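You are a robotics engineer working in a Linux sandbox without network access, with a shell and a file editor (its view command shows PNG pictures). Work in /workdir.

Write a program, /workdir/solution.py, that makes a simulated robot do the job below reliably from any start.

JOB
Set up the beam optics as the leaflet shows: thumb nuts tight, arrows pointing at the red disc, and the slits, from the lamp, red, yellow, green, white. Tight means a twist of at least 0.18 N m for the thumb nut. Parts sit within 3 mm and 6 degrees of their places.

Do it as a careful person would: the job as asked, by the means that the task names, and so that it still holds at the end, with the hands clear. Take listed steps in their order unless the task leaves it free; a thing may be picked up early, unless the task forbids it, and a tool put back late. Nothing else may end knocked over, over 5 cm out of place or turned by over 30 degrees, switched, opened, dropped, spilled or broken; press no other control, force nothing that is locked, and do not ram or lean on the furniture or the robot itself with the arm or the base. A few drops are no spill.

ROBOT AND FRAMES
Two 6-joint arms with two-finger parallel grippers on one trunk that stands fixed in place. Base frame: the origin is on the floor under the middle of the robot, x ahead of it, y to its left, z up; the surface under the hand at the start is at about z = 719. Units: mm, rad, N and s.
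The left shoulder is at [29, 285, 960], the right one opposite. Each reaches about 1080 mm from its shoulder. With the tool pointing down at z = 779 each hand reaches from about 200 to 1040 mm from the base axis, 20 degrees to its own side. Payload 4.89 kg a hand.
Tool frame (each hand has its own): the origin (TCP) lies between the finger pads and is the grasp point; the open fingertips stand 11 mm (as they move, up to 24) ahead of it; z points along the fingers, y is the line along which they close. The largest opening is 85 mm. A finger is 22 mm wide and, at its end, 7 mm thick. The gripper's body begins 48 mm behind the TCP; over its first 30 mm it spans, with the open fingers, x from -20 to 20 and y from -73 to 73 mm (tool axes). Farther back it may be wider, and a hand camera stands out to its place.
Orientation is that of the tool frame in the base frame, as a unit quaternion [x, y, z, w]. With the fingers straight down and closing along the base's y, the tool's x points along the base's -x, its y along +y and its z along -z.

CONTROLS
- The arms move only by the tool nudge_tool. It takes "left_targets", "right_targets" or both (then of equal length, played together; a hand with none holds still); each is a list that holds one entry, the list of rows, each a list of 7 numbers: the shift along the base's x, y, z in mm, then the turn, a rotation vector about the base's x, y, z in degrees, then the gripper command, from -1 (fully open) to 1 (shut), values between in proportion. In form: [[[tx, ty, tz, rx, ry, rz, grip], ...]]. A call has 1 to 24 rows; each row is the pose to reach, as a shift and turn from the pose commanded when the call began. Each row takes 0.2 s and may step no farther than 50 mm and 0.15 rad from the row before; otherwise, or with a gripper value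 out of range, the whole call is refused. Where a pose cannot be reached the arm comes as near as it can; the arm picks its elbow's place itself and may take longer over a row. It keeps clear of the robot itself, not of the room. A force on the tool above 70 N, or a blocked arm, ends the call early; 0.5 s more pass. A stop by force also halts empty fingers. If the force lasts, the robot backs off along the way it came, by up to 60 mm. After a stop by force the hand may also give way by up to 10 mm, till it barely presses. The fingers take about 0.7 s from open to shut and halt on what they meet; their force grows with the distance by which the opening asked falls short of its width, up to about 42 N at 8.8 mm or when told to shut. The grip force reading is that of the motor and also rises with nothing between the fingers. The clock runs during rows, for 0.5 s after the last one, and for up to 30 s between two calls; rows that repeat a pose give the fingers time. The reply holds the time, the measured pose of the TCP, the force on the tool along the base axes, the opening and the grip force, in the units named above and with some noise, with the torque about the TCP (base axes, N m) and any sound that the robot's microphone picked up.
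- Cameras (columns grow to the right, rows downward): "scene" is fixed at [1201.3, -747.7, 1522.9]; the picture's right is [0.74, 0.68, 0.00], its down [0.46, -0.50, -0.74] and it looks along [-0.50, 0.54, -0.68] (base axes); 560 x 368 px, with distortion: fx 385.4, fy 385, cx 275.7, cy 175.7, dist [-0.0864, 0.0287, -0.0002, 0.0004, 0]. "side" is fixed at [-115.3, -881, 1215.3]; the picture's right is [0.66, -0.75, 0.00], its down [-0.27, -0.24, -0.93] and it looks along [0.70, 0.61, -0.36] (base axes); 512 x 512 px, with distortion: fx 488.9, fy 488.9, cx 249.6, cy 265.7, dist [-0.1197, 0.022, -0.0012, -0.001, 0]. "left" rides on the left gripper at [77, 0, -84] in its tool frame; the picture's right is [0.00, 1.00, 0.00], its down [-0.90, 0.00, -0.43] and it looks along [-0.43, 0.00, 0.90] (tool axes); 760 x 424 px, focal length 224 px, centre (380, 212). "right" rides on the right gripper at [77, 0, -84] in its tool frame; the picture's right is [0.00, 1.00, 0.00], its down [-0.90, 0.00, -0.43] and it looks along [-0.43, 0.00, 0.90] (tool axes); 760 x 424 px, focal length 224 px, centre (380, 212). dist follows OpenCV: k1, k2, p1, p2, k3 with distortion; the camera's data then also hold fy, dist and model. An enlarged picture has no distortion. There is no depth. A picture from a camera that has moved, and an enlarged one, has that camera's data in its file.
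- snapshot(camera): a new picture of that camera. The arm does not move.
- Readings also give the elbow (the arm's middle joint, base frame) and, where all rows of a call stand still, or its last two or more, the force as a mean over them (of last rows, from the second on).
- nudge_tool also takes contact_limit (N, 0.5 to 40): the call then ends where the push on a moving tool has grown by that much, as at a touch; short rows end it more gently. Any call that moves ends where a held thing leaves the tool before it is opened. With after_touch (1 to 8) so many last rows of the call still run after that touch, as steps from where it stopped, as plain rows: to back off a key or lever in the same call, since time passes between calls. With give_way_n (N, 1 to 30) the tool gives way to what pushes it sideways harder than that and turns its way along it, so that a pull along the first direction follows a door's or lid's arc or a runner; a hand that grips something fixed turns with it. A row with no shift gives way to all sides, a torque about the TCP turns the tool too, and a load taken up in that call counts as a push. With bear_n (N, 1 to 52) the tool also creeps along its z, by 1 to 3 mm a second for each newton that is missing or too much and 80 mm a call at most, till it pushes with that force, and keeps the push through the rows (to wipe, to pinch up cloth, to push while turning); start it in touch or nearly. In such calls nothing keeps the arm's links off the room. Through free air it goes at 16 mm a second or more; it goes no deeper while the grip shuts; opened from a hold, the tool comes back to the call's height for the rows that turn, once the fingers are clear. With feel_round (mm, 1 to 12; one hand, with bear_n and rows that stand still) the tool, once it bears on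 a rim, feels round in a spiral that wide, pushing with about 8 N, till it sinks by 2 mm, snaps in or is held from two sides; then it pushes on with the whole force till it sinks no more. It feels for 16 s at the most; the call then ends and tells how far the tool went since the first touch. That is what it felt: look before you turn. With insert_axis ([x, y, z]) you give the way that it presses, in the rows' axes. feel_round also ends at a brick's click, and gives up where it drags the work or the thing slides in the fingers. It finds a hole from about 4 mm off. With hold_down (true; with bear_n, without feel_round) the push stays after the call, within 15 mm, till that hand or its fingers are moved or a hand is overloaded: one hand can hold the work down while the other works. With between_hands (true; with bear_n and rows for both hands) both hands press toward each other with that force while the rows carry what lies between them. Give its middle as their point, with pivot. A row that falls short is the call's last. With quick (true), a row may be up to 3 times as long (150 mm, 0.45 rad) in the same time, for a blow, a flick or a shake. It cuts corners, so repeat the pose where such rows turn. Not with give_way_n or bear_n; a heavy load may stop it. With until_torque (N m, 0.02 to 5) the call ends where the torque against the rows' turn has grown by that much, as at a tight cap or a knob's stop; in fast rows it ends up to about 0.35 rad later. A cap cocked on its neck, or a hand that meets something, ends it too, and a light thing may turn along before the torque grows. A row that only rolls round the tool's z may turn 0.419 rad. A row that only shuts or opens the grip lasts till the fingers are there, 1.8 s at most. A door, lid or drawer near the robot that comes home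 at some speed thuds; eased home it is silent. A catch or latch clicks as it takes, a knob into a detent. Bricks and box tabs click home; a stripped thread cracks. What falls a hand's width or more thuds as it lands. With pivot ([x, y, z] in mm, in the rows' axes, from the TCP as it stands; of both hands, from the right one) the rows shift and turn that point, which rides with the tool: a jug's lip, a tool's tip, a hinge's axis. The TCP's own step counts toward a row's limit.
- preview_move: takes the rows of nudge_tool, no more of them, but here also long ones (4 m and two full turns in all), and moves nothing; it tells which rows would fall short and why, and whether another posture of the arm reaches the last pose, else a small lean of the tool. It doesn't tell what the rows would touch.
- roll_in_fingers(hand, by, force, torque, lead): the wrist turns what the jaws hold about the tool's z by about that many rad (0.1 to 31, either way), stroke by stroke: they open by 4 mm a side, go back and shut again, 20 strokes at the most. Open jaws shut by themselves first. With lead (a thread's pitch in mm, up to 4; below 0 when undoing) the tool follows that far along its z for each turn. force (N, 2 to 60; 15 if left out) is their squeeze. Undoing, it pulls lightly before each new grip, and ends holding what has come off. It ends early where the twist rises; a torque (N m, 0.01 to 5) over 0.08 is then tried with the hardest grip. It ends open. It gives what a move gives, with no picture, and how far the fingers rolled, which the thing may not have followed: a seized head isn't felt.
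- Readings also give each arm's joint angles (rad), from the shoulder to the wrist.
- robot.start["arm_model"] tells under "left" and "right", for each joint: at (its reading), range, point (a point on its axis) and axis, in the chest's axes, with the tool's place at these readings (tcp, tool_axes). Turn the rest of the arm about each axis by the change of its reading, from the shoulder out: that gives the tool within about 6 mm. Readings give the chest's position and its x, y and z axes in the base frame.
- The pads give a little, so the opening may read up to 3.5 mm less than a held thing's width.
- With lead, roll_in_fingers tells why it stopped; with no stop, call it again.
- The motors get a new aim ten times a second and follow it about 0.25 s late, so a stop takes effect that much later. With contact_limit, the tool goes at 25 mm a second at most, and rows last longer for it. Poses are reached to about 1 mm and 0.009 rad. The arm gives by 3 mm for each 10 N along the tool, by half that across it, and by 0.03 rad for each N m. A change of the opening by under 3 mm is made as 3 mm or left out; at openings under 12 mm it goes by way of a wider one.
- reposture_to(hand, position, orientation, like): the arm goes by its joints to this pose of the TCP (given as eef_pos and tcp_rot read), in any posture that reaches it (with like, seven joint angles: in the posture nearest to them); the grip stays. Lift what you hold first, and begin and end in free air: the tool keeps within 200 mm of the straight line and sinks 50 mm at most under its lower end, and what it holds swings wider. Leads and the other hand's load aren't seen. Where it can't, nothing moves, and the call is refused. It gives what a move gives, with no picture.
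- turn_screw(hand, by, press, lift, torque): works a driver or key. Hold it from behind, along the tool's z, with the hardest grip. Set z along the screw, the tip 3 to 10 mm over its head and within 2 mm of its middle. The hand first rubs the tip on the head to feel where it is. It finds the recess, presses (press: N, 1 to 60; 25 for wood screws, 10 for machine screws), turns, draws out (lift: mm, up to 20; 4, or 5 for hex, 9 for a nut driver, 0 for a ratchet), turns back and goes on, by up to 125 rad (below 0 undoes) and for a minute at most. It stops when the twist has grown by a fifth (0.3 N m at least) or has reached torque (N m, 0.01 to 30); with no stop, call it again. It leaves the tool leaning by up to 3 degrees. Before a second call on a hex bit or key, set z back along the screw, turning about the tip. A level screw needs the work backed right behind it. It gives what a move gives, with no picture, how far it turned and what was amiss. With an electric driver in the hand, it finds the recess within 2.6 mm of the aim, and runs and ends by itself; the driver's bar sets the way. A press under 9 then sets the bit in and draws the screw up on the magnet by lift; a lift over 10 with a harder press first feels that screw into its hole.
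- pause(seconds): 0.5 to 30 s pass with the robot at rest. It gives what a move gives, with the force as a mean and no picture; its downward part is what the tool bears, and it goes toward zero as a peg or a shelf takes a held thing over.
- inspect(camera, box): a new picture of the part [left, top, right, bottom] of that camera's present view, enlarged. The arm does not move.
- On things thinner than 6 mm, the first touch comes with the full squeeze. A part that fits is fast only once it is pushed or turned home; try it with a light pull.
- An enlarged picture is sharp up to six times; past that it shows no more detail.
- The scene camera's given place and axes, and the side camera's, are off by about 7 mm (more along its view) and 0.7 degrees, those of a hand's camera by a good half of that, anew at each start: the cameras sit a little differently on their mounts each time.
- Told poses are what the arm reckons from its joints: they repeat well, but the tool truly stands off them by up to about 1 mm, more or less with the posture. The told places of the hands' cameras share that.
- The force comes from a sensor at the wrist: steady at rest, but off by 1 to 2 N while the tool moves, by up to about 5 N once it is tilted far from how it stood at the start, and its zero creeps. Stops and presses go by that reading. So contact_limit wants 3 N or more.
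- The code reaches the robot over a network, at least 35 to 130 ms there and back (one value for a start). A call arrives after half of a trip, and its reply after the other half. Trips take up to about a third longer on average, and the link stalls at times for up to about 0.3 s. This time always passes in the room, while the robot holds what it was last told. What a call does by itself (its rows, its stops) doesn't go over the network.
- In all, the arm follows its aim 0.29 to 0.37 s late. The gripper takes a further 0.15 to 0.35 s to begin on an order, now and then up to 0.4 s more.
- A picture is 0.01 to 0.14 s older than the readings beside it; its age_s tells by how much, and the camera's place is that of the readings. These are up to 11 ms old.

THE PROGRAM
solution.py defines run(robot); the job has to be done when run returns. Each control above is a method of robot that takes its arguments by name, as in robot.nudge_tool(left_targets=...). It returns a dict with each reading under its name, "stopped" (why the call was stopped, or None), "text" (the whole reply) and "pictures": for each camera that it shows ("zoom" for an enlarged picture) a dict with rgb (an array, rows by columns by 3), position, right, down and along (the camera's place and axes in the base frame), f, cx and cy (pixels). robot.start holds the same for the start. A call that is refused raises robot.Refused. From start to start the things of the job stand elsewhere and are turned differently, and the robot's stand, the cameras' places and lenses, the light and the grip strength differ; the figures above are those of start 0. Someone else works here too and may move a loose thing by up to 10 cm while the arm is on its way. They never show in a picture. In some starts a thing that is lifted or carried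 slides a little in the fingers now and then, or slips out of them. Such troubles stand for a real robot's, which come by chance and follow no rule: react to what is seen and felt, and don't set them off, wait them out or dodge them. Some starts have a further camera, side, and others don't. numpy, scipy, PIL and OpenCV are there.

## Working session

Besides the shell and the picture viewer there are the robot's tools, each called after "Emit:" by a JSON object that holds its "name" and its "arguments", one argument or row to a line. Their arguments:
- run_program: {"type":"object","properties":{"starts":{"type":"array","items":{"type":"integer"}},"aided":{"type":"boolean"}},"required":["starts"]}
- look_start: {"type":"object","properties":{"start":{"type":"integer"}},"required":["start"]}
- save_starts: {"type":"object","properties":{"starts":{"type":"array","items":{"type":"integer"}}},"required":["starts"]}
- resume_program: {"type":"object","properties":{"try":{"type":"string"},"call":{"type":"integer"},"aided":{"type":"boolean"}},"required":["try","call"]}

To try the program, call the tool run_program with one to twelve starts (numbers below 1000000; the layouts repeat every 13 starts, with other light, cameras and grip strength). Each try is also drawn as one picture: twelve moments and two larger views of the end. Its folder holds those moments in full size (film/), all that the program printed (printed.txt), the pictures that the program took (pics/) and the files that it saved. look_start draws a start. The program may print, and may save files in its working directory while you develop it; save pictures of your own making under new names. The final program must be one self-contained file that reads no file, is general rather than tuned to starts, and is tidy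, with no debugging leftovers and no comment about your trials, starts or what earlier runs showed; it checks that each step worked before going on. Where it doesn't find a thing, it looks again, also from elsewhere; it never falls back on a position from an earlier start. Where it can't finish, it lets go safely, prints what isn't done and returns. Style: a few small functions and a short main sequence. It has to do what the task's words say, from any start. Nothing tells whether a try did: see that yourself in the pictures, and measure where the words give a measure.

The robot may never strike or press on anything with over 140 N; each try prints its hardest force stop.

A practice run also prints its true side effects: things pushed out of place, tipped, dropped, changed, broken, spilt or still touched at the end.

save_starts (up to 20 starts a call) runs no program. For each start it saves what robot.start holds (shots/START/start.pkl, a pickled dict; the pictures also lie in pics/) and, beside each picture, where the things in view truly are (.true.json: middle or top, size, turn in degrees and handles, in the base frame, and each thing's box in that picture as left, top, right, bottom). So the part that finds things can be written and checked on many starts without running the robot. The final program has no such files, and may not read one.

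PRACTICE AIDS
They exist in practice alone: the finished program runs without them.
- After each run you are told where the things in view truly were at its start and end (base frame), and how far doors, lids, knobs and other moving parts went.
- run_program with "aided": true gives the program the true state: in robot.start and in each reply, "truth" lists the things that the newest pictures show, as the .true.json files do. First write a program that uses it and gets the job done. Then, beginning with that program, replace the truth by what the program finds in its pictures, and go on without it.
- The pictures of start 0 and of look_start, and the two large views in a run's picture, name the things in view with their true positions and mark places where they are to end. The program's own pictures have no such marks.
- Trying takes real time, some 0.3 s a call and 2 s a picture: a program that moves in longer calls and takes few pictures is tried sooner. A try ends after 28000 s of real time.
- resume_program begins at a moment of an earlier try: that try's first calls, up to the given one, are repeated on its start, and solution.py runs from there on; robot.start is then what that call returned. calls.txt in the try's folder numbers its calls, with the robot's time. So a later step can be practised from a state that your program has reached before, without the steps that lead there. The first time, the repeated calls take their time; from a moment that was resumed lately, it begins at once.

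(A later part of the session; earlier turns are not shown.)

```bash
cd /workdir && cut -c1-330 runs/010_start0/printed.txt | head -120; ls runs/010_start0 | head -80
```

```text
blue housing 58.3
  examine blue housing 0.90
  take left cost 16 lean 0/0 like 0.00 [ 0. -0.  0.]
  TROUBLE it was no longer there
orange housing 84.6
  examine orange housing 0.84
  take right cost 17 lean 1/0 like 0.89 [ 0.4 -0.7 -0. ]
  grip -0.1 [-1.0, 0.0, 0.6]
  align like 0.86 [-0.7  0.4 -0.3] [-0.2  0.1 -0.1] host [-1.  -0.1 -0.1] (np.int64(167), 204)
  align like 0.86 [ 0.1 -0.2 -0.1] [-0.1  0.   0.1] host [-0.1 -0.3 -0.2] (np.int64(150), 188)
  down stopped in row 18 (right hand): the force on the tool changed by as much as was asked; the commanded pose now lies on the row's line, as far along as the tool got [-0.12  0.1   1.33] [-0.4, 0.5, -2.0] [-0.05, -0.02, -0.01] 5
thumb nut of the blue housing 137.1
  examine thumb nut of the blue housing 0.93
  take left cost 42 lean 1/0 like 0.83 [-0.3 -0.6 -0. ]
  grip -0.0 [-0.1, -0.2, 0.4]
  align like 0.67 [-0.1  0.5 -0.2] [-0.1  0.1 -0. ] host [ 0.5 -0.1 -0.1] (np.int64(511), 529)
  align like 0.66 [ 0.2 -0.1  0.1] [-0.  0.  0.] host [ 0.2 -0.1 -0.1] (np.int64(447), 466)
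  down stopped in row 10 (left hand): the force on the tool changed by as much as was asked; the commanded pose now lies on the row's line, as far along as the tool got [-0.32  0.11  7.27] [-0.3, 0.3, 0.5] [0.0, -0.01, 0.0] 4
  roll None [0.71 0.33 5.27] {'left_mean force': [0.02, 0.18, 0.16], 'right_mean force': [0.11, 0.22, 0.44], 'fingers rolled': 18.326, 'strokes': 7} clock: 245.3
left_eef_pos: [806.4, -64.7, 779.7]
left_tcp_rot: [0.997, 0.08, 0.0, -0.002]
left_contact_force: [0.3, 0.0, 0.1]
left_mean force: [0.02, 0.18, 0.16]
left_moment: [0.02, 0.04, 0.0]
left_opening: 36.0
left_grip_force: 0.1
left_joint angles: [0.426, 1.213, 0.0, 0.581, 1.792, 1.574, -2.555] 245.3
  roll None [-0.15 -0.16  3.07] {'left_mean force': [0.47, -0.53, 0.11], 'right_mean force': [0.05, 0.26, 0.44], 'fingers rolled': 15.708, 'strokes': 6}  311.4
  roll the twist at the wrist rose to the torque asked for [-0.41 -0.   -0.32] {'left_mean force': [-0.27, 0.08, -0.02], 'right_mean force': [-0.03, 0.34, 0.39], 'fingers rolled': 8.063, 'strokes': 6}  368.7
thumb nut of the orange housing 371.9
  examine thumb nut of the orange housing 0.91
  take right cost 79 lean 2/0 like 0.83 [ 0.6 -0.2  0. ]
  grip 0.3 [-0.1, 0.3, 0.3]
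  align like 0.74 [-0.3  1.   0.2] [ 0.  -0.5 -0. ] host [-0.3  1.5  0.3] (np.int64(172), 178)
  align like 0.77 [ 0.1  0.1 -0.1] [ 0.3 -0.3 -0. ] host [-0.3 -0.2  0.2] (np.int64(119), 126)
  down stopped in row 10 (right hand): the force on the tool changed by as much as was asked; the commanded pose now lies on the row's line, as far along as the tool got [-0.25 -0.1   7.21] [0.1, 0.0, 0.5] [-0.04, -0.03, 0.0] 3
  roll None [1.55 0.7  5.19] {'left_mean force': [0.21, -0.39, 0.41], 'right_mean force': [-0.19, 0.19, 0.37], 'fingers rolled': 18.85, 'strokes': 7} clock: 479.4
left_eef_pos: [420.2, 609.0, 1059.3]
left_tcp_rot: [-0.002, 1.0, -0.001, 0.001]
left_contact_force: [0.2, -0.6, 0.4]
left_mean force: [0.21, -0.39, 0.41]
left_moment: [0.08, 0.05, 0.0]
left_opening: 33.6
left_grip_force: 0.1
left_joint angles: [-0.82, -0.241, 0.0, 1.995, 1.752, 1.569, - 479.4
  roll None [1.33 0.87 3.39] {'left_mean force': [0.25, -0.51, 0.3], 'right_mean force': [-0.2, 0.2, 0.15], 'fingers rolled': 15.708, 'strokes': 6}  544.1
  roll the twist at the wrist rose to the torque asked for [ 0.71 -0.84  2.91] {'left_mean force': [0.35, -0.52, 0.4], 'right_mean force': [-0.05, 0.24, 0.42], 'fingers rolled': 7.61, 'strokes': 6}  601.7
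collimator of the blue housing 604.9
  examine collimator of the blue housing 0.89
  no plan
collimator of the orange housing 620.3
  examine collimator of the orange housing 0.89
  take right cost 17 lean 0/0 like 0.89 [-0.9  1.   0. ]
  grip 0.1 [0.2, 0.1, 1.0]
  align like 0.80 [-1.3  0.8 -0.2] [-0.8  0.3 -0.2] host [1.1 0.8 0.5] (np.int64(327), 341)
  align like 0.80 [ 0.3 -0.3  0.7] [-0.  -0.1 -0. ] host [ 0.  -0.4  0.3] (np.int64(322), 329)
  down stopped in row 8 (right hand): the force on the tool changed by as much as was asked; the commanded pose now lies on the row's line, as far along as the tool got [ 0.13 -0.   24.16] [-0.5, -0.1, 0.9] [-0.06, -0.05, 0.0] 4
red slit card 668.8
  examine red slit card 0.81
  no plan
yellow slit card 678.6
  examine yellow slit card 0.81
  take right cost 237 lean 31/60 like 0.82 [ 0.2 -0.2 -0. ]
  grip -0.2 [2.1, 0.7, -0.5]
  align like 0.75 [-1.2 -0.8 -0.6] [-1.   0.5 -0.2] host [-0.6  0.   0. ] (np.int64(8), 110)
  align like 0.75 [ 0.   0.  -0.3] [-0.1 -0.  -0.1] host [ 0.5 -0.8  0. ] (np.int64(19), 166)
  down None [-0.07 -0.24 -5.28] [3.1, 0.1, -0.5] [0.03, 0.18, -0.48] 3
white slit card 724.9
  examine white slit card 0.84
  take right cost 142 lean 31/60 like 0.83 [-0.1  1.1  0. ]
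  grip 0.3 [-2.1, 0.4, 1.4]
  align like 0.74 [-1.   0.5  0.1] [-0.4  0.3  0. ] host [-1.6 -0.3 -0. ] (np.int64(37), 37)
  align like 0.74 [0.  0.1 0.3] [ 0.2 -0.3  0.1] host [-0.  -0.4  0. ] (np.int64(26), 32)
  down stopped in row 20 (right hand): the force on the tool changed by as much as was asked; the commanded pose now lies on the row's line, as far along as the tool got [0.12 0.08 2.06] [2.7, 0.1, 0.7] [0.01, 0.16, -0.44] 3
green slit card 770.2
  examine green slit card 0.91
  take right cost 140 lean 60/30 like 0.82 [0.7 0.4 0. ]
  grip 0.3 [-2.7, -0.4, 3.3]
  align like 0.74 [ 0.7  0.6 -0.5] [0.6 0.7 0.3] host [ 1.5 -0.4  0.4] (np.int64(223), 226)
  align like 0.78 [-0.5 -0.  -0.2] [-0.   0.4  0.1] host [-0.2  0.2  0.1] (np.int64(221), 223)
  down stopped in row 20 (right hand): the force on the tool changed by as much as was asked; the commanded pose now lies on the row's line, as far along as the tool got [-0.13  0.1  -0.85] [1.8, -0.1, 0.7] [0.04, 0.18, -0.17] 3
lamp 815.3
  examine lamp 0.94
  take left cost 12 lean 0/0 like 0.92 [ 0.1  0.1 -0. ]
  grip -0.0 [0.1, -0.2, 1.0]
  align like 0.70 [-0.   0.8  0.3] [ 0.2 -0.   0. ] host [-0.1 -1.3 -0.2] (np.int64(507), 538)
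  align like 0.66 [ 0.1  0.  -0.1] [0.1 0.  0.1] host [ 0.1  0.  -0.2] (np.int64(470), 494)
  down stopped in row 8 (left hand): the force on the tool changed by as much as was asked; the commanded pose now lies on the row's line, as far along as the tool got [-0.09 -0.06  8.35] [-1.0, 0.3, -1.0] [-0.01, 0.06, 0.03] 4
sensor 859.8
  examine sensor 0.94
  take right cost 14 lean 0/0 like 0.90 [ 1.4 -0.5  0. ]
  grip -0.1 [-0.2, 0.0, 0.5]
  align like 0.50 [-0.9  0.5  0.2] [-0.2  0.1 -0.2] host [0.2 1.4 0. ] (np.int64(175), 198)
  align like 0.59 [-0.2 -0.3  0.4] [-0.1 -0.   0. ] host [-0.1 -0.2  0.1] (np.int64(176), 191)
  down stopped in row 12 (right hand): the force on the tool changed by as much as was asked; the commanded pose now lies on the row's line, as far along as the tool got [-0.14 -0.22  1.01] [-0.4, 0.1, 0.8] [-0.1, -0.05, 0.04] 4
sample table 911.4
  examine sample table 0.91
  take right cost 33 lean 1/0 like 0.92 [ 0.1 -0.1  0.1]
  grip 0.6 [-0.3, -0.1, 0.5]
  align like 0.86 [-0.5  1.1  0.7] [-0.2  0.  -0. ] host [1.2 0.2 0.2] (np.int64(262), 287)
  align like 0.86 [ 0.1 -0.2  0. ] [-0. -0. -0.] host [-0.3  0.1  0.2] (np.int64(184), 199)
  down stopped in row 8 (right hand): the force on the tool changed by as much as was asked; the commanded pose now lies on the row's line, as far along as the tool got [-0.12 -0.17  8.44] [-0.8, 0.2, -0.3] [-0.05, -0.05, 0.02] 3
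red disc 946.4
  examine red disc 0.96
  take left cost 95 lean 14/15 like 0.90 [-0.  -0.8 -0. ]
  grip -0.1 [1.0, -0.8, 1.3]
  align like 0.55 [ 0.2 -0.2 -0.9] [-0.2 -0.1  0. ] host [-0.9 -1.2 -0. ] (np.int64(148), 159)
  align like 0.59 [ 0.3 -0.4  0.6] [-0. -0.  0.] host [ 0.8 -0.3 -0.1] (np.int64(153), 166)
  down stopped in row 9 (left hand): the force on the tool changed by as much as was asked; the commanded pose now lies on the row's line, as far along as the tool got [ 0.28 -0.37  0.69] [0.2, -0.7, 1.5] [0.05, 0.06, 0.0] 2
calls.txt
d001_orange_housing.jpg
d002_orange_housing.jpg
d003_thumb_nut_of_t.jpg
d004_thumb_nut_of_t.jpg
d005_thumb_nut_of_t.jpg
d006_thumb_nut_of_t.jpg
d007_collimator_of_.jpg
d008_collimator_of_.jpg
d009_yellow_slit_ca.jpg
d010_yellow_slit_ca.jpg
d011_white_slit_car.jpg
d012_white_slit_car.jpg
d013_green_slit_car.jpg
d014_green_slit_car.jpg
d015_lamp.jpg
d016_lamp.jpg
d017_sensor.jpg
d018_sensor.jpg
d019_sample_table.jpg
d020_sample_table.jpg
d021_red_disc.jpg
d022_red_disc.jpg
film
film.png
pics
printed.txt
solution.py
```

```bash
cd /workdir && cat dev/p1_geom.py dev/p2_vision.py
```

```text
"""Sets up the beam optics on their rail, in the order of the leaflet.

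Parts are found by fitting edge models to pictures from the hand cameras. A small planner picks the arm
and the grasp, with a stop on the table where a part has to be turned over or passed to the other arm.
Lengths are in mm and angles in degrees; a pose is a 4 x 4 matrix.
"""
import itertools
from collections import namedtuple
from dataclasses import dataclass, field
from functools import cached_property, lru_cache
from operator import itemgetter

import cv2
import numpy as np
from numpy.linalg import inv, norm
from scipy import ndimage
from scipy.optimize import least_squares
from scipy.spatial import ConvexHull
from scipy.spatial.transform import Rotation

X, Y, Z = np.eye(3)
first = itemgetter(0)


class Trouble(Exception):
    """A step did not work out."""


# ---------------------------------------------------------------- poses

def shift(*offset):
    T = np.eye(4)
    T[:3, 3] = np.ravel(offset)
    return T


def spin(rotvec, about=(0, 0, 0)):
    """A turn by a rotation vector in degrees, about a point."""
    T = np.eye(4)
    T[:3, :3] = cv2.Rodrigues(np.radians(np.asarray(rotvec, float)))[0]
    T[:3, 3] = about - T[:3, :3] @ about
    return T


def placed(T, position):
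    return shift(position - T[:3, 3]) @ T


def apply(T, points):
    return np.asarray(points) @ T[:3, :3].T + T[:3, 3]


def unit(v):
    return v / np.maximum(norm(v, axis=-1, keepdims=True), 1e-9)


def turn_between(A, B):
    """The rotation vector that takes pose A's axes to pose B's."""
    return Rotation.from_matrix(B[:3, :3] @ A[:3, :3].T).as_rotvec(degrees=True)


def angle(a, b):
    return np.degrees(np.arctan2(norm(np.cross(a, b)), np.dot(a, b)))


def swing(a, b):
    """The shortest rotation vector that takes direction a to direction b."""
    return unit(np.cross(a, b) + 1e-8 * X) * angle(a, b)


# ---------------------------------------------------------------- shapes

class Solid:
    """A convex body."""

    def __init__(self, corners, planes=None, painted=True):
        self.corners, self.painted = np.asarray(corners, float), painted
        self.planes = np.unique(ConvexHull(corners).equations.round(4), axis=0) if planes is None else planes

    def moved(self, T, scale):
        normals = self.planes[:, :3] @ T[:3, :3].T
        planes = np.column_stack([normals, self.planes[:, 3] * scale - normals @ T[:3, 3]])
        return Solid(apply(T, self.corners * scale), planes, self.painted)

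    def distance(self, points):
        return (points @ self.planes[:, :3].T + self.planes[:, 3]).max(-1)

    def hides(self, points, eye, margin):
        near = points @ self.planes[:, :3].T + self.planes[:, 3] - margin
        rate = eye @ self.planes[:, :3].T + self.planes[:, 3] - margin - near
        crossing = -near / np.where(rate == 0, 1e-9, rate)
        enter, leave = np.where(rate < 0, crossing, 0).max(1), np.where(rate < 0, 1, crossing).min(1)
        return np.maximum(enter, 0) < np.minimum(leave, 1)


@dataclass
class Shape:
    """Solids, and samples of their edges: point, direction and, along a round wall, the wall's normal."""
    solids: list = field(default_factory=list)
    edges: np.ndarray = field(default_factory=lambda: np.zeros((0, 9)))

    def __add__(self, other):
        return Shape(self.solids + other.solids, np.vstack([self.edges, other.edges]))

    def moved(self, T=np.eye(4), scale=1.0):
        R, e = T[:3, :3], self.edges
        return Shape([s.moved(T, scale) for s in self.solids],
                     np.hstack([apply(T, e[:, :3] * scale), e[:, 3:6] @ R.T, e[:, 6:] @ R.T]))

    def corners(self):
        return np.vstack([s.corners for s in self.solids])

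    def distance(self, points):
        return np.min([s.distance(points) for s in self.solids], axis=0)

    def hides(self, points, eye, margin):
        hidden = np.zeros(len(points), bool)
        for solid in self.solids:
            hidden |= solid.hides(points, eye, margin)
        return hidden

    def edges_seen(self, eye):
        sight = unit(eye - self.edges[:, :3])
        edges = self.edges[(abs((sight * self.edges[:, 6:]).sum(1)) < np.sin(np.pi / SIDES))
                           & (abs((sight * self.edges[:, 3:6]).sum(1)) < 0.95)]
        return edges[~self.hides(edges[:, :3], eye, -0.15)]


SIDES = 32


def line(a, b, normal=(0, 0, 0), step=2.0):
    a, b = np.asarray(a, float), np.asarray(b, float)
    count = int(norm(b - a) / step)
    along = (np.arange(count)[:, None] + 0.5) / max(count, 1)
    return Shape([], np.hstack([a + along * (b - a), np.tile([*unit(b - a), *normal], (count, 1))]))


def outline(corners, step=2.0):
    return sum((line(a, b, step=step) for a, b in zip(corners, np.roll(corners, -1, 0))), Shape())


def rectangle(length, width, z, x=0.0):
    return np.array([[x + i * length / 2, j * width / 2, z] for i, j in ((1, 1), (-1, 1), (-1, -1), (1, -1))])


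def polygon(radius, z, x=0.0, sides=SIDES):
    a = np.arange(sides) * 2 * np.pi / sides
    return np.column_stack([x + radius * np.cos(a), radius * np.sin(a), np.full(sides, z)])


def circle(radius, z, x=0.0):
    count = max(16, int(radius * 3.5))
    tangents = np.cross(Z, polygon(1, 0, 0, count))
    return Shape([], np.hstack([polygon(radius, z, x, count), tangents, np.zeros((count, 3))]))


def chamfered(low, high, foot, bevel):
    """Heights and insets of the rings of a body whose lower and upper edges may be chamfered."""
    return sorted({(low, foot), (low + foot, 0), (high - bevel, 0), (high, bevel)})


def block(length, width, low, high, x=0.0, foot=0.0, bevel=0.0, painted=True):
    rings = [rectangle(length - 2 * inset, width - 2 * inset, z, x) for z, inset in chamfered(low, high, foot, bevel)]
    uprights = map(line, rectangle(length, width, low + foot, x), rectangle(length, width, high - bevel, x))
    return sum([*map(outline, rings[bool(foot):]), *uprights], Shape([Solid(np.vstack(rings), painted=painted)]))


def drum(radius, low, high, x=0.0, foot=0.0, bevel=0.0):
    rings = [(radius - inset, z, x) for z, inset in chamfered(low, high, foot, bevel)]
    wall = map(line, polygon(radius, low + foot, x), polygon(radius, high - bevel, x), polygon(1, 0))
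    solid = Solid(np.vstack([polygon(*ring) for ring in rings]))
    return sum([*(circle(*ring) for ring in rings[bool(foot):]), *wall], Shape([solid]))


def on_face(drawing, x, z):
    """Stands a flat drawing up on the face at x, with its middle at height z."""
    return drawing.moved(shift(x, 0, z) @ spin(90 * Y))


def both_ends(shape):
    return shape + shape.moved(spin(180 * Z))


# ---------------------------------------------------------------- the kit, drawn at scale 1

RAIL_HEIGHT, KEY_X, STUD_X, STUD_TOP, SOCKET_X = 21.5, 124, 72, 25.5, 235
TABLE_LEVEL, LEAFLET_SLOPE = 719, 62
HOLE_X, POCKET_X, SLOT_X, TAB, HOUSING_TOP = 51.5, -52.2, (-23.5, 2.5), 9, 48


def rail_shape():
    """The origin is the middle of the top face; x runs from the lamp to the sensor, y toward the leaflet."""
    plate = Shape(block(530, 72, -RAIL_HEIGHT, 0, painted=False).solids) + outline(rectangle(529.6, 71.6, 0), 4)
    socket = block(49.2, 53.4, 0, 13, SOCKET_X, bevel=1) + outline(rectangle(43, 47.1, 13, SOCKET_X))
    end = socket + block(128, 12, 0, 4, KEY_X, bevel=1) + drum(2.95, 4, STUD_TOP, STUD_X, bevel=0.6)
    return plate + both_ends(end) + drum(16, 0, 11.4) + circle(8.7, 11.4)


def housing_shape():
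    side = np.array([(-67.5, 22, 0), (67.5, 22, 0), (67.5, 22, TAB), (12.5, 22, TAB), (12.5, 22, 47.1), (-67.5, 22, 47.1)])
    edges = [outline(side), outline(side - 44 * Y), circle(3.5, TAB, HOLE_X)]
    edges += [line(corner, corner - 44 * Y) for corner in side]
    edges += [outline(rectangle(length, 30.8, 46.5, x)) for x, length in zip((POCKET_X, *SLOT_X), (20.8, 3.8, 3.8))]
    edges += [on_face(circle(7.8, 0), x, 33.2) for x in (-67.5, 12.5)]
    return sum(edges, Shape((block(80, 44, 0, 46.5, -27.5) + block(135, 44, 0, TAB)).solids))


def nut_shape():
    return drum(12.8, 6, 22) + drum(8.5, 0, 6) + circle(3.6, 22) + circle(3.6, 0)


def collimator_shape():
    return block(20, 30, 0, 50, foot=0.9, bevel=0.6) + both_ends(on_face(outline(rectangle(18, 20, 0)), 10, 13.4))


def card_shape(slit):
    blade = Shape(block(3, 30, 0, 32.3, painted=False).solids, block(3, 30, 0.9, 32.3).edges)
    return block(11.4, 29.5, 32.3, 53.7) + blade + both_ends(on_face(outline(rectangle(slit, 14, 0)), 1.5, 14))


def lamp_shape():
    half = [(2, 9), (2, 3), (-14, 3)]
    arrow = [(x, y, 62) for x, y in [(16, 0)] + half + [(x, -y) for x, y in half[::-1]]]
    lens = on_face(circle(9.5, 0) + circle(6.8, 0), 21.7, 32)
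    return block(40, 44, 0, 62, foot=0.9, bevel=1.5) + outline(arrow) + lens


def table_shape():
    return drum(28.5, 11, 25) + drum(7.5, 0, 11) + circle(26.2, 25)


def disc_shape():
    return drum(24.9, 0, 12, foot=0.7) + circle(12.5, 12)


def leaflet_shape():
    """The origin is the middle of the front edge of its foot; the printed panels lean back toward +y."""
    stand = Solid([(x, y, z) for x in (-210, 210) for y, z in ((0, 0), (141.3, 265.7), (193, 0))])
    lines = [line((x, 10, 0), (x, 275, 0), step=8) for x in (-203, -67.5, 67.5, 203)]
    lines += [line((-203, y, 0), (203, y, 0), step=8) for y in (10, 99.5, 187.5, 275)]
    face = sum(lines, outline(rectangle(420, 301, 0) + 150.5 * Y, 6))
    return Shape([stand]) + face.moved(spin(LEAFLET_SLOPE * X))


def fingertip(opening):
    """How far the fingertips stand ahead of the TCP: they swing on parallel links."""
    return np.sqrt(57.15 ** 2 - (opening / 2 - 5.2) ** 2) - 32.6


@lru_cache(None)
def hand_shape(opening):
    """Pads, finger backs, linkage, body, camera and wrist in the tool frame, each with eight corners."""
    def box(xs, ys, zs):
        return Solid(list(itertools.product(xs, ys, zs)))
    half, tip = opening / 2, fingertip(opening)
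    finger = [box((-11, 11), (half, half + 7), (tip - 38, tip)), box((-8, 8), (half + 7, half + 13), (tip - 42, tip - 6))]
    links = Solid([(i * x, j * y, z) for i in (-1, 1) for j in (-1, 1)
                   for x, y, z in ((23, 60 + 0.3 * half, tip - 96), (15, half + 30, tip - 42))])
    body = [box((-56, 40), (-42, 42), (-130, -73)), box((40, 100), (-16, 16), (-130, -81)),
            box((-42, 42), (-42, 42), (-300, -130))]
    return both_ends(Shape(finger)) + Shape([links] + body)


# ---------------------------------------------------------------- pictures

HUES = {"red": (-30, 20), "orange": (2, 42), "yellow": (22, 80), "green": (105, 166), "teal": (166, 206),
        "blue": (206, 244), "purple": (244, 300)}


def camera_pose(picture):
    axes = np.column_stack([picture["right"], picture["down"], picture["along"]])
    return shift(picture["position"]) @ spin(Rotation.from_matrix(axes).as_rotvec(degrees=True))


def white_point(picture):
    """A camera's colour cast, from the lighter half of a picture of the table."""
    pixels = np.float32(picture["rgb"]).reshape(-1, 3)
    light = np.median(pixels[pixels.min(1) >= np.median(pixels.min(1))], axis=0)
    return light / light.mean()


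def sample(image, pixels):
    pixels = np.float32(pixels)
    return cv2.remap(image, pixels[..., 0], pixels[..., 1], cv2.INTER_LINEAR, borderMode=cv2.BORDER_REPLICATE)


@dataclass(eq=False)
class View:
    """A picture from a hand's camera, with that hand as something that may be in the way."""
    image: np.ndarray
    pose: np.ndarray
    f: float
    centre: np.ndarray
    hand: Shape

    @classmethod
    def taken(cls, picture, arm):
        hand = Shape(hand_shape(round(arm.read("opening"))).solids[:5]).moved(arm.pose())
        return cls(cv2.GaussianBlur(np.float32(picture["rgb"] / arm.white), (0, 0), 0.8),
                   camera_pose(picture) @ arm.mount, picture["f"], np.array([picture["cx"], picture["cy"]]) - 0.5, hand)

    @property
    def eye(self):
        return self.pose[:3, 3]

    def pixels(self, points):
        local = (points - self.eye) @ self.pose[:3, :3]
        return local[..., :2] / np.maximum(local[..., 2:], 1) * self.f + self.centre

    def rays(self, pixels):
        flat = (pixels - self.centre) / self.f
        return unit(np.concatenate([flat, np.ones_like(flat[..., :1])], -1) @ self.pose[:3, :3].T)

    def at_height(self, pixels, z):
        rays = self.rays(pixels)
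        return self.eye + rays * (z - self.eye[2]) / np.minimum(rays[..., 2:], -0.01)

    def frames(self, points):
        pixels = self.pixels(points)
        return ((pixels > 3) & (pixels < np.array(self.image.shape[1::-1]) - 4)).all(-1)

    def trace(self, shape, cover=None):
        """The shape's edge samples in sight, with their pixels and their directions in the picture."""
        edges = shape.edges_seen(self.eye)
        edges = edges[self.frames(edges[:, :3])]
        if cover is not None:
            edges = edges[~self.hand.hides(edges[:, :3], self.eye, 1.5) & ~cover.hides(edges[:, :3], self.eye, -0.5)]
        pixels = self.pixels(edges[:, :3])
        return edges, pixels, unit(self.pixels(edges[:, :3] + 0.1 * edges[:, 3:6]) - pixels)

    def matches(self, shape, reach, cover):
        """Edge samples in sight, and for each the normal of the plane through the eye and the picture's edge
        next to it; that normal is zero where the picture has no edge within reach."""
        edges, pixels, along = self.trace(shape, cover)
        if not len(edges):
            return edges[:, :3], edges[:, :3]
        across = along[:, ::-1] * (1, -1)
        radius = max(2, int(reach * self.f / np.median(norm(edges[:, :3] - self.eye, axis=1))) + 1)
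        steps = np.arange(-radius - 2, radius + 3)
        left, middle, right = (sample(self.image, pixels[:, None] + steps[:, None] * across[:, None] + k * along[:, None])
                               for k in (-1.5, 0, 1.5))
        profile = (left + middle + right) / 3
        slope = norm(profile[:, 2:] - profile[:, :-2], axis=2) / 2
        before, here, after = slope[:, :-2], slope[:, 1:-1], slope[:, 2:]
        peak = (here > before) & (here >= after) & (here > self.grain) & (here > 0.7 * norm(left - right, axis=2)[:, 2:-2])
        offset = steps[2:-2] + peak * 0.5 * (before - after) / np.minimum(before - 2 * here + after, -1e-6)
        best = np.arange(len(edges)), (peak * np.sqrt(here) * np.exp(-(offset / (0.7 * radius)) ** 2)).argmax(1)
        normals = unit(np.cross(self.rays(pixels + offset[best][:, None] * across), edges[:, 3:6]))
        return edges[:, :3], normals * peak[best][:, None]

    @cached_property
    def grain(self):
        """The slope of brightness that noise seldom reaches."""
        return 1 + 1.3 * np.median(norm(self.image[::4, 2::4] - self.image[::4, :-2:4], axis=2))

    @cached_property
    def hsv(self):
        return cv2.split(cv2.cvtColor(self.image, cv2.COLOR_RGB2HSV))

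    def mask(self, colour):
        hue, saturation, value = self.hsv
        if colour in HUES:
            low, high = HUES[colour]
            return ((hue - low) % 360 < high - low) & (saturation > 0.27) & (value > 25)
        light = (saturation < 0.27) & (value > 0.55 * np.percentile(value[::4, ::4], 75))
        return light if colour == "white" else ~light

    @cached_property
    def strokes(self):
        """Thin edges as a field of doubled directions, in which clutter cancels out."""
        dx, dy = (cv2.Sobel(self.image, cv2.CV_32F, *order) for order in ((1, 0), (0, 1)))
        thin = cv2.Canny(np.int16(dx), np.int16(dy), 6 * self.grain, 12 * self.grain, L2gradient=True) > 0
        doubled = unit(np.dstack([(dy * dy - dx * dx).sum(2), -2 * (dx * dy).sum(2)])) * thin[..., None]
        blurred = 3.3 * cv2.GaussianBlur(doubled, (0, 0), 1.3)
        return blurred / np.maximum(norm(blurred, axis=2, keepdims=True), 1)

    def flattened(self, plane, half, step):
        """The same view, as seen square on to a plane's middle at so many mm a pixel."""
        pose = placed(plane @ spin(180 * X), self.eye)
        count, middle = int(half / step), apply(inv(pose), plane[:3, 3])
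        flat = View(None, pose, middle[2] / step, count - middle[:2] / step, self.hand)
        grid = np.indices((2 * count + 1,) * 2).T
        flat.image = sample(self.image, self.pixels(self.eye + 100 * flat.rays(grid)))
        return flat


# ---------------------------------------------------------------- recognising

@dataclass(eq=False)
class Thing:
    """Something to be recognised; it looks the same in so many turns about its z, and ROUND means any."""
    name: str
    shape: Shape
    colour: str
    turns: int = 1
    pose: np.ndarray = None

    def at(self, T=None):
        return self.shape.moved(self.pose if T is None else T)

    @cached_property
    def bounds(self):
        return np.array([self.shape.corners().min(0), self.shape.corners().max(0)])

    def middle(self, T=None):
        return apply(self.pose if T is None else T, self.bounds.mean(0))

    @cached_property
    def radius(self):
        return norm(self.shape.corners() - self.bounds.mean(0), axis=1).max()


ROUND, TILE = 24, 200
FREE, LEVEL = 0.05 * np.eye(6), np.diag([0.05, 0.05, 0.05, 1e5, 1e5, 0.05])


def silhouette(view, solids):
    inside = np.zeros(view.image.shape[:2], np.float32)
    for solid in solids:
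        corners = np.clip(view.pixels(solid.corners), -9000, 9000)
        cv2.fillConvexPoly(inside, cv2.convexHull(np.int32(16 * corners)), 1, shift=4)
    return inside


def grown(image, size):
    return cv2.dilate(image, np.ones((size, size)))


def stencil(view, shape, colour):
    """Weights that add up to 1 over a colour's mask, where it fills the shape's silhouette and ends there."""
    inside = silhouette(view, [solid for solid in shape.solids if solid.painted or colour not in HUES])
    rim = (colour != "white") * (grown(inside, 7) - grown(inside, 3))
    return inside / max(inside.sum(), 1) - rim / max(rim.sum(), 1)


class Search:
    """Slides a thing's outline and colour over some views, within a plane and apart from what is known."""

    def __init__(self, thing, views, plane, radius, step, known=Shape()):
        self.thing, self.plane, self.step, self.reach = thing, plane, step, int(radius / step)
        self.views = [view.flattened(plane, radius + 1.1 * thing.radius + 4 * step, step) for view in views]
        self.layers = [np.dstack([view.strokes, view.mask(thing.colour)]).astype(np.float32) for view in self.views]
        for view, layers in zip(self.views, self.layers):
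            layers[grown(silhouette(view, [solid for solid in known.solids if solid.painted]), 5) > 0] = 0

    def scores(self, T):
        shape, total, r = self.thing.at(T), 0, self.reach
        for view, layers in zip(self.views, self.layers):
            _, pixels, along = view.trace(shape)
            (x, y), (column, row) = along.T, np.int32(pixels.round()).T
            template = np.zeros_like(layers)
            np.add.at(template, (row, column), np.column_stack([x * x - y * y, 2 * x * y, 0 * x]) / (len(x) + 10))
            template[..., 2] = 0.5 * stencil(view, shape, self.thing.colour)
            total += cv2.matchTemplate(layers, template[r:-r, r:-r], cv2.TM_CCORR)
        return total / len(self.views)

    def slide(self, T):
        """The best score, and the pose shifted to where it has that."""
        T = shift(-self.plane[:3, :2] @ apply(inv(self.plane), self.thing.middle(T))[:2]) @ T
        _, score, _, at = cv2.minMaxLoc(self.scores(T))
        return score, shift(self.plane[:3, :2] @ ((np.array(at) - self.reach) * (self.step, -self.step))) @ T

    def ranked(self, poses):
        return sorted(map(self.slide, poses), key=first, reverse=True)


def fit(shape, T, views, reaches=(3, 2, 1.5, 1, 0.7), cover=Shape(), stiffness=FREE):
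    """Moves a pose until the shape's edges lie on those of the pictures."""
    start, own_middle = T, shape.edges[:, :3].mean(0)
    for reach in reaches:
        middle, moved, slopes, gaps = apply(T, own_middle), shape.moved(T), [], []
        for view in views:
            points, normals = view.matches(moved, reach, cover)
            slopes.append(np.hstack([normals, np.radians(np.cross(points - middle, normals))]))
            gaps.append(((points - view.eye) * normals).sum(1))
        slopes, gaps, step = np.vstack(slopes), np.concatenate(gaps), np.zeros(6)
        drift = np.concatenate([middle - apply(start, own_middle), turn_between(start, T)])
        for softness in (1.0, 0.6, 0.4, 0.4):
            weighted = slopes.T / (1 + ((gaps + slopes @ step) / (softness * reach)) ** 2) ** 2
            step = -np.linalg.solve(weighted @ slopes + stiffness, weighted @ gaps + stiffness @ drift)
        T = shift(step[:3]) @ spin(step[3:], middle) @ T
    return T


def support(shape, views, cover, tolerance=0.8):
    """How many of the shape's edge samples the pictures bear out, and how many are in sight."""
    found = []
    for view in views:
        points, normals = view.matches(shape, tolerance, cover)
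        found.extend(normals.any(1) & (abs(((points - view.eye) * normals).sum(1)) < tolerance))
    return sum(found), len(found)


Match = namedtuple("Match", "evidence likeness pose")


def judged(thing, T, views, cover):
    """How well views bear out the edges and the colour of a thing in a pose: as a sum, and as a share."""
    shape, plane = thing.at(T), shift(thing.middle(T))
    flats = [view.flattened(plane, 1.3 * thing.radius + 5, 1) for view in views]
    tint = max((stencil(flat, shape, thing.colour) * flat.mask(thing.colour)).sum() for flat in flats)
    weight = np.clip(tint / 0.7, 0, 1) ** 2
    found, count = support(shape, views, cover)
    return Match(weight * (found - 0.4 * count), weight * found / (count + 20), T)


def resting(thing, spot, step=15, leans=(0 * Z,)):
    """The poses in which a thing may lie, or lean on something, with its middle over a spot."""
    for down in (-Z, Z, X, Y, -X, -Y)[:{1: 6, 2: 4, ROUND: 3}[thing.turns]]:
        for yaw, lean in itertools.product(np.arange(0, 360 / thing.turns if down[2] else 360, step), leans):
            T = spin(yaw * Z) @ spin(lean) @ spin(swing(down, -Z)) @ shift(-thing.bounds.mean(0))
            yield shift(spot - apply(T, thing.shape.corners())[:, 2].min() * Z) @ T


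def lookalikes(thing, T):
    """The poses in which a thing takes up nearly the same box."""
    size, kept = np.ptp(thing.bounds, axis=0), {}
    for turn in sorted(Rotation.create_group("O"), key=Rotation.magnitude):
        R = turn.as_matrix().round()
        if abs(abs(R) @ size - size).max() < 5:
            front = {1: R[:, 0], 2: abs(R[:, 0]), ROUND: ()}[thing.turns]
            kept.setdefault((*R[:, 2], *front), T @ spin(turn.as_rotvec(degrees=True), thing.bounds.mean(0)))
    return list(kept.values())


def climb(search, best):
    """Lifts and tips a scored pose for as long as that suits the views better."""
    for _ in range(7):
        changes = [spin(6 * axis, search.thing.middle(best[1])) for axis in (X, Y, Z)] + [shift(0, 0, 3)]
        better = search.ranked(way @ best[1] for change in changes for way in (change, inv(change)))[0]
        if better[0] < best[0] + 0.003:
            break
        best = better
    return best[1]


def apart(thing, found, count, gap):
    """The best few of some scored poses that keep a gap between them."""
    kept = []
    for item in sorted(found, key=first, reverse=True):
        if len(kept) < count and all(norm(thing.middle(item[1]) - thing.middle(T)) > gap for _, T in kept):
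            kept.append(item)
    return kept


def glimpses(thing, spot, radius, view, known, leans=(0 * Z,)):
    """Scored rough poses of a thing round a spot on the table, from one view."""
    plane, step = shift(spot + 0.5 * np.ptp(thing.bounds, axis=0).min() * Z), np.clip(thing.radius / 22, 1.3, 2.5)
    search = Search(thing, [view], plane, radius, step, known)
    coloured = search.layers[0][..., 2].sum() * step ** 2
    return search.ranked(resting(thing, spot, leans=leans)) if coloured > 0.15 * thing.radius ** 2 else []


def recognise(thing, spot, radius, views, known):
    """The best match for a thing round a spot on the table."""
    def polished(T):
        T = fit(thing.shape, T, views, (3, 3, 2, 2, 1.5, 1, 0.7), known)
        sunk = thing.at(T).corners()[:, 2].min() < spot[2] - 5
        return Match(0, 0, T) if sunk else judged(thing, T, views, known)
    best = Match(0, 0, None)
    for leans in ([0 * Z], polygon(18, 0, sides=6)):
        rough = glimpses(thing, spot, radius, views[0], known, leans) if views and best.likeness < 0.7 else []
        if not rough:
            break
        search = Search(thing, views, shift(thing.middle(rough[0][1])), 24, np.clip(thing.radius / 24, 1, 2))
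        rough = search.ranked(shift(0, 0, z) @ T for _, T in rough[:8 + 5 * len(leans)] for z in (0, 10, 20))
        match = max((polished(climb(search, found)) for found in rough[:3]), key=first)
        twins = [search.ranked(shift(0, 0, z) @ T for z in (0, -6, 6, 11))[0][1] for T in lookalikes(thing, match.pose)]
        best = max([best, match, *map(polished, twins)], key=first)
    return best


def seek(thing, tiles, known):
    """The best match for a thing in views of tiles of the table."""
    found = []
    for spot, view in tiles:
        for score, T in apart(thing, glimpses(thing, spot, 0.6 * TILE, view, known), 4, 3):
            T = fit(thing.shape, T, [view], (3, 2, 1), known, 3 * FREE)
            found.append((score + judged(thing, T, [view], known).likeness, T))
    matches = [Match(0, 0, None)]
    for _, T in apart(thing, found, 4, thing.radius):
        spot, corners = np.append(thing.middle(T)[:2], tiles[0][0][2]), thing.at(T).corners()
        views = [view for _, view in tiles if view.frames(corners).mean() > 0.7]
        views.sort(key=lambda view: angle(view.eye - spot, Z) - 100 * view.frames(corners).mean())
        matches.append(recognise(thing, spot, 0.6 * thing.radius, views[:3], known))
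        if matches[-1].likeness > 0.7:
            break
    return max(matches, key=lambda match: match.likeness)


def ridges(views, spot, half, known):
    """Points along the rims of boards and racks round a spot, at the height where the views agree on them."""
    def steps(view, points, across):
        """How sharply it gets brighter across some points, and how bright it is there."""
        grey = np.log(view.image.mean(2) + 10)
        far_low, low, high, far_high = (sample(grey, view.pixels(points + k * across)) for k in (-2.4, -0.8, 0.8, 2.4))
        covered = sample(grown(silhouette(view, known.solids + view.hand.solids), 11), view.pixels(points)) > 0
        usual = np.median(sample(grey, view.pixels(ground[::8, ::8])))
        return (high - low - (far_high - far_low) / 3) * (view.frames(points) & ~covered), far_high - usual
    flat = views[0].flattened(shift(spot), half, 1)
    ground = flat.at_height(np.indices(flat.image.shape[:2]).T, spot[2])
    dy, dx = np.gradient(cv2.GaussianBlur(flat.image.mean(2), (0, 0), 0.7))
    thin = cv2.Canny(np.int16(20 * dx), np.int16(20 * dy), 30, 60, L2gradient=True) > 0
    thin[0, 0] = True
    levels, across = spot[2] + np.arange(-5.0, 76), unit(np.dstack([dx, -dy, 0 * dx])[thin])
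    points = flat.at_height(np.argwhere(thin)[:, None, ::-1], levels[:, None])
    (sharp, bright), *others = (steps(view, points, across[:, None]) for view in views)
    votes = np.mean([np.sqrt(np.clip(s / np.maximum(sharp, 0.02), 0, 1)) * np.exp(-((b - bright) / 0.2) ** 2)
                     for s, b in others], axis=0)
    points, votes, across = (a[(sharp[:, 5] > 0.045) & (bright[:, 5] > -0.12)] for a in (points, votes, across))
    gaps = points[:, None, 5] - points[:, 5]
    in_line = (norm(gaps, axis=2) < 15) & (abs((gaps * across).sum(2)) < 1.5) & (across @ across.T > 0.95)
    pooled = in_line @ votes / np.maximum(in_line.sum(1, keepdims=True), 12)
    rims, sure = points[np.arange(len(points)), (pooled - levels / 400).argmax(1)], pooled.max(1) > 0.35
    return np.vstack([(rims + inward * across)[sure] for inward in (0.5, 4, 8)])
```

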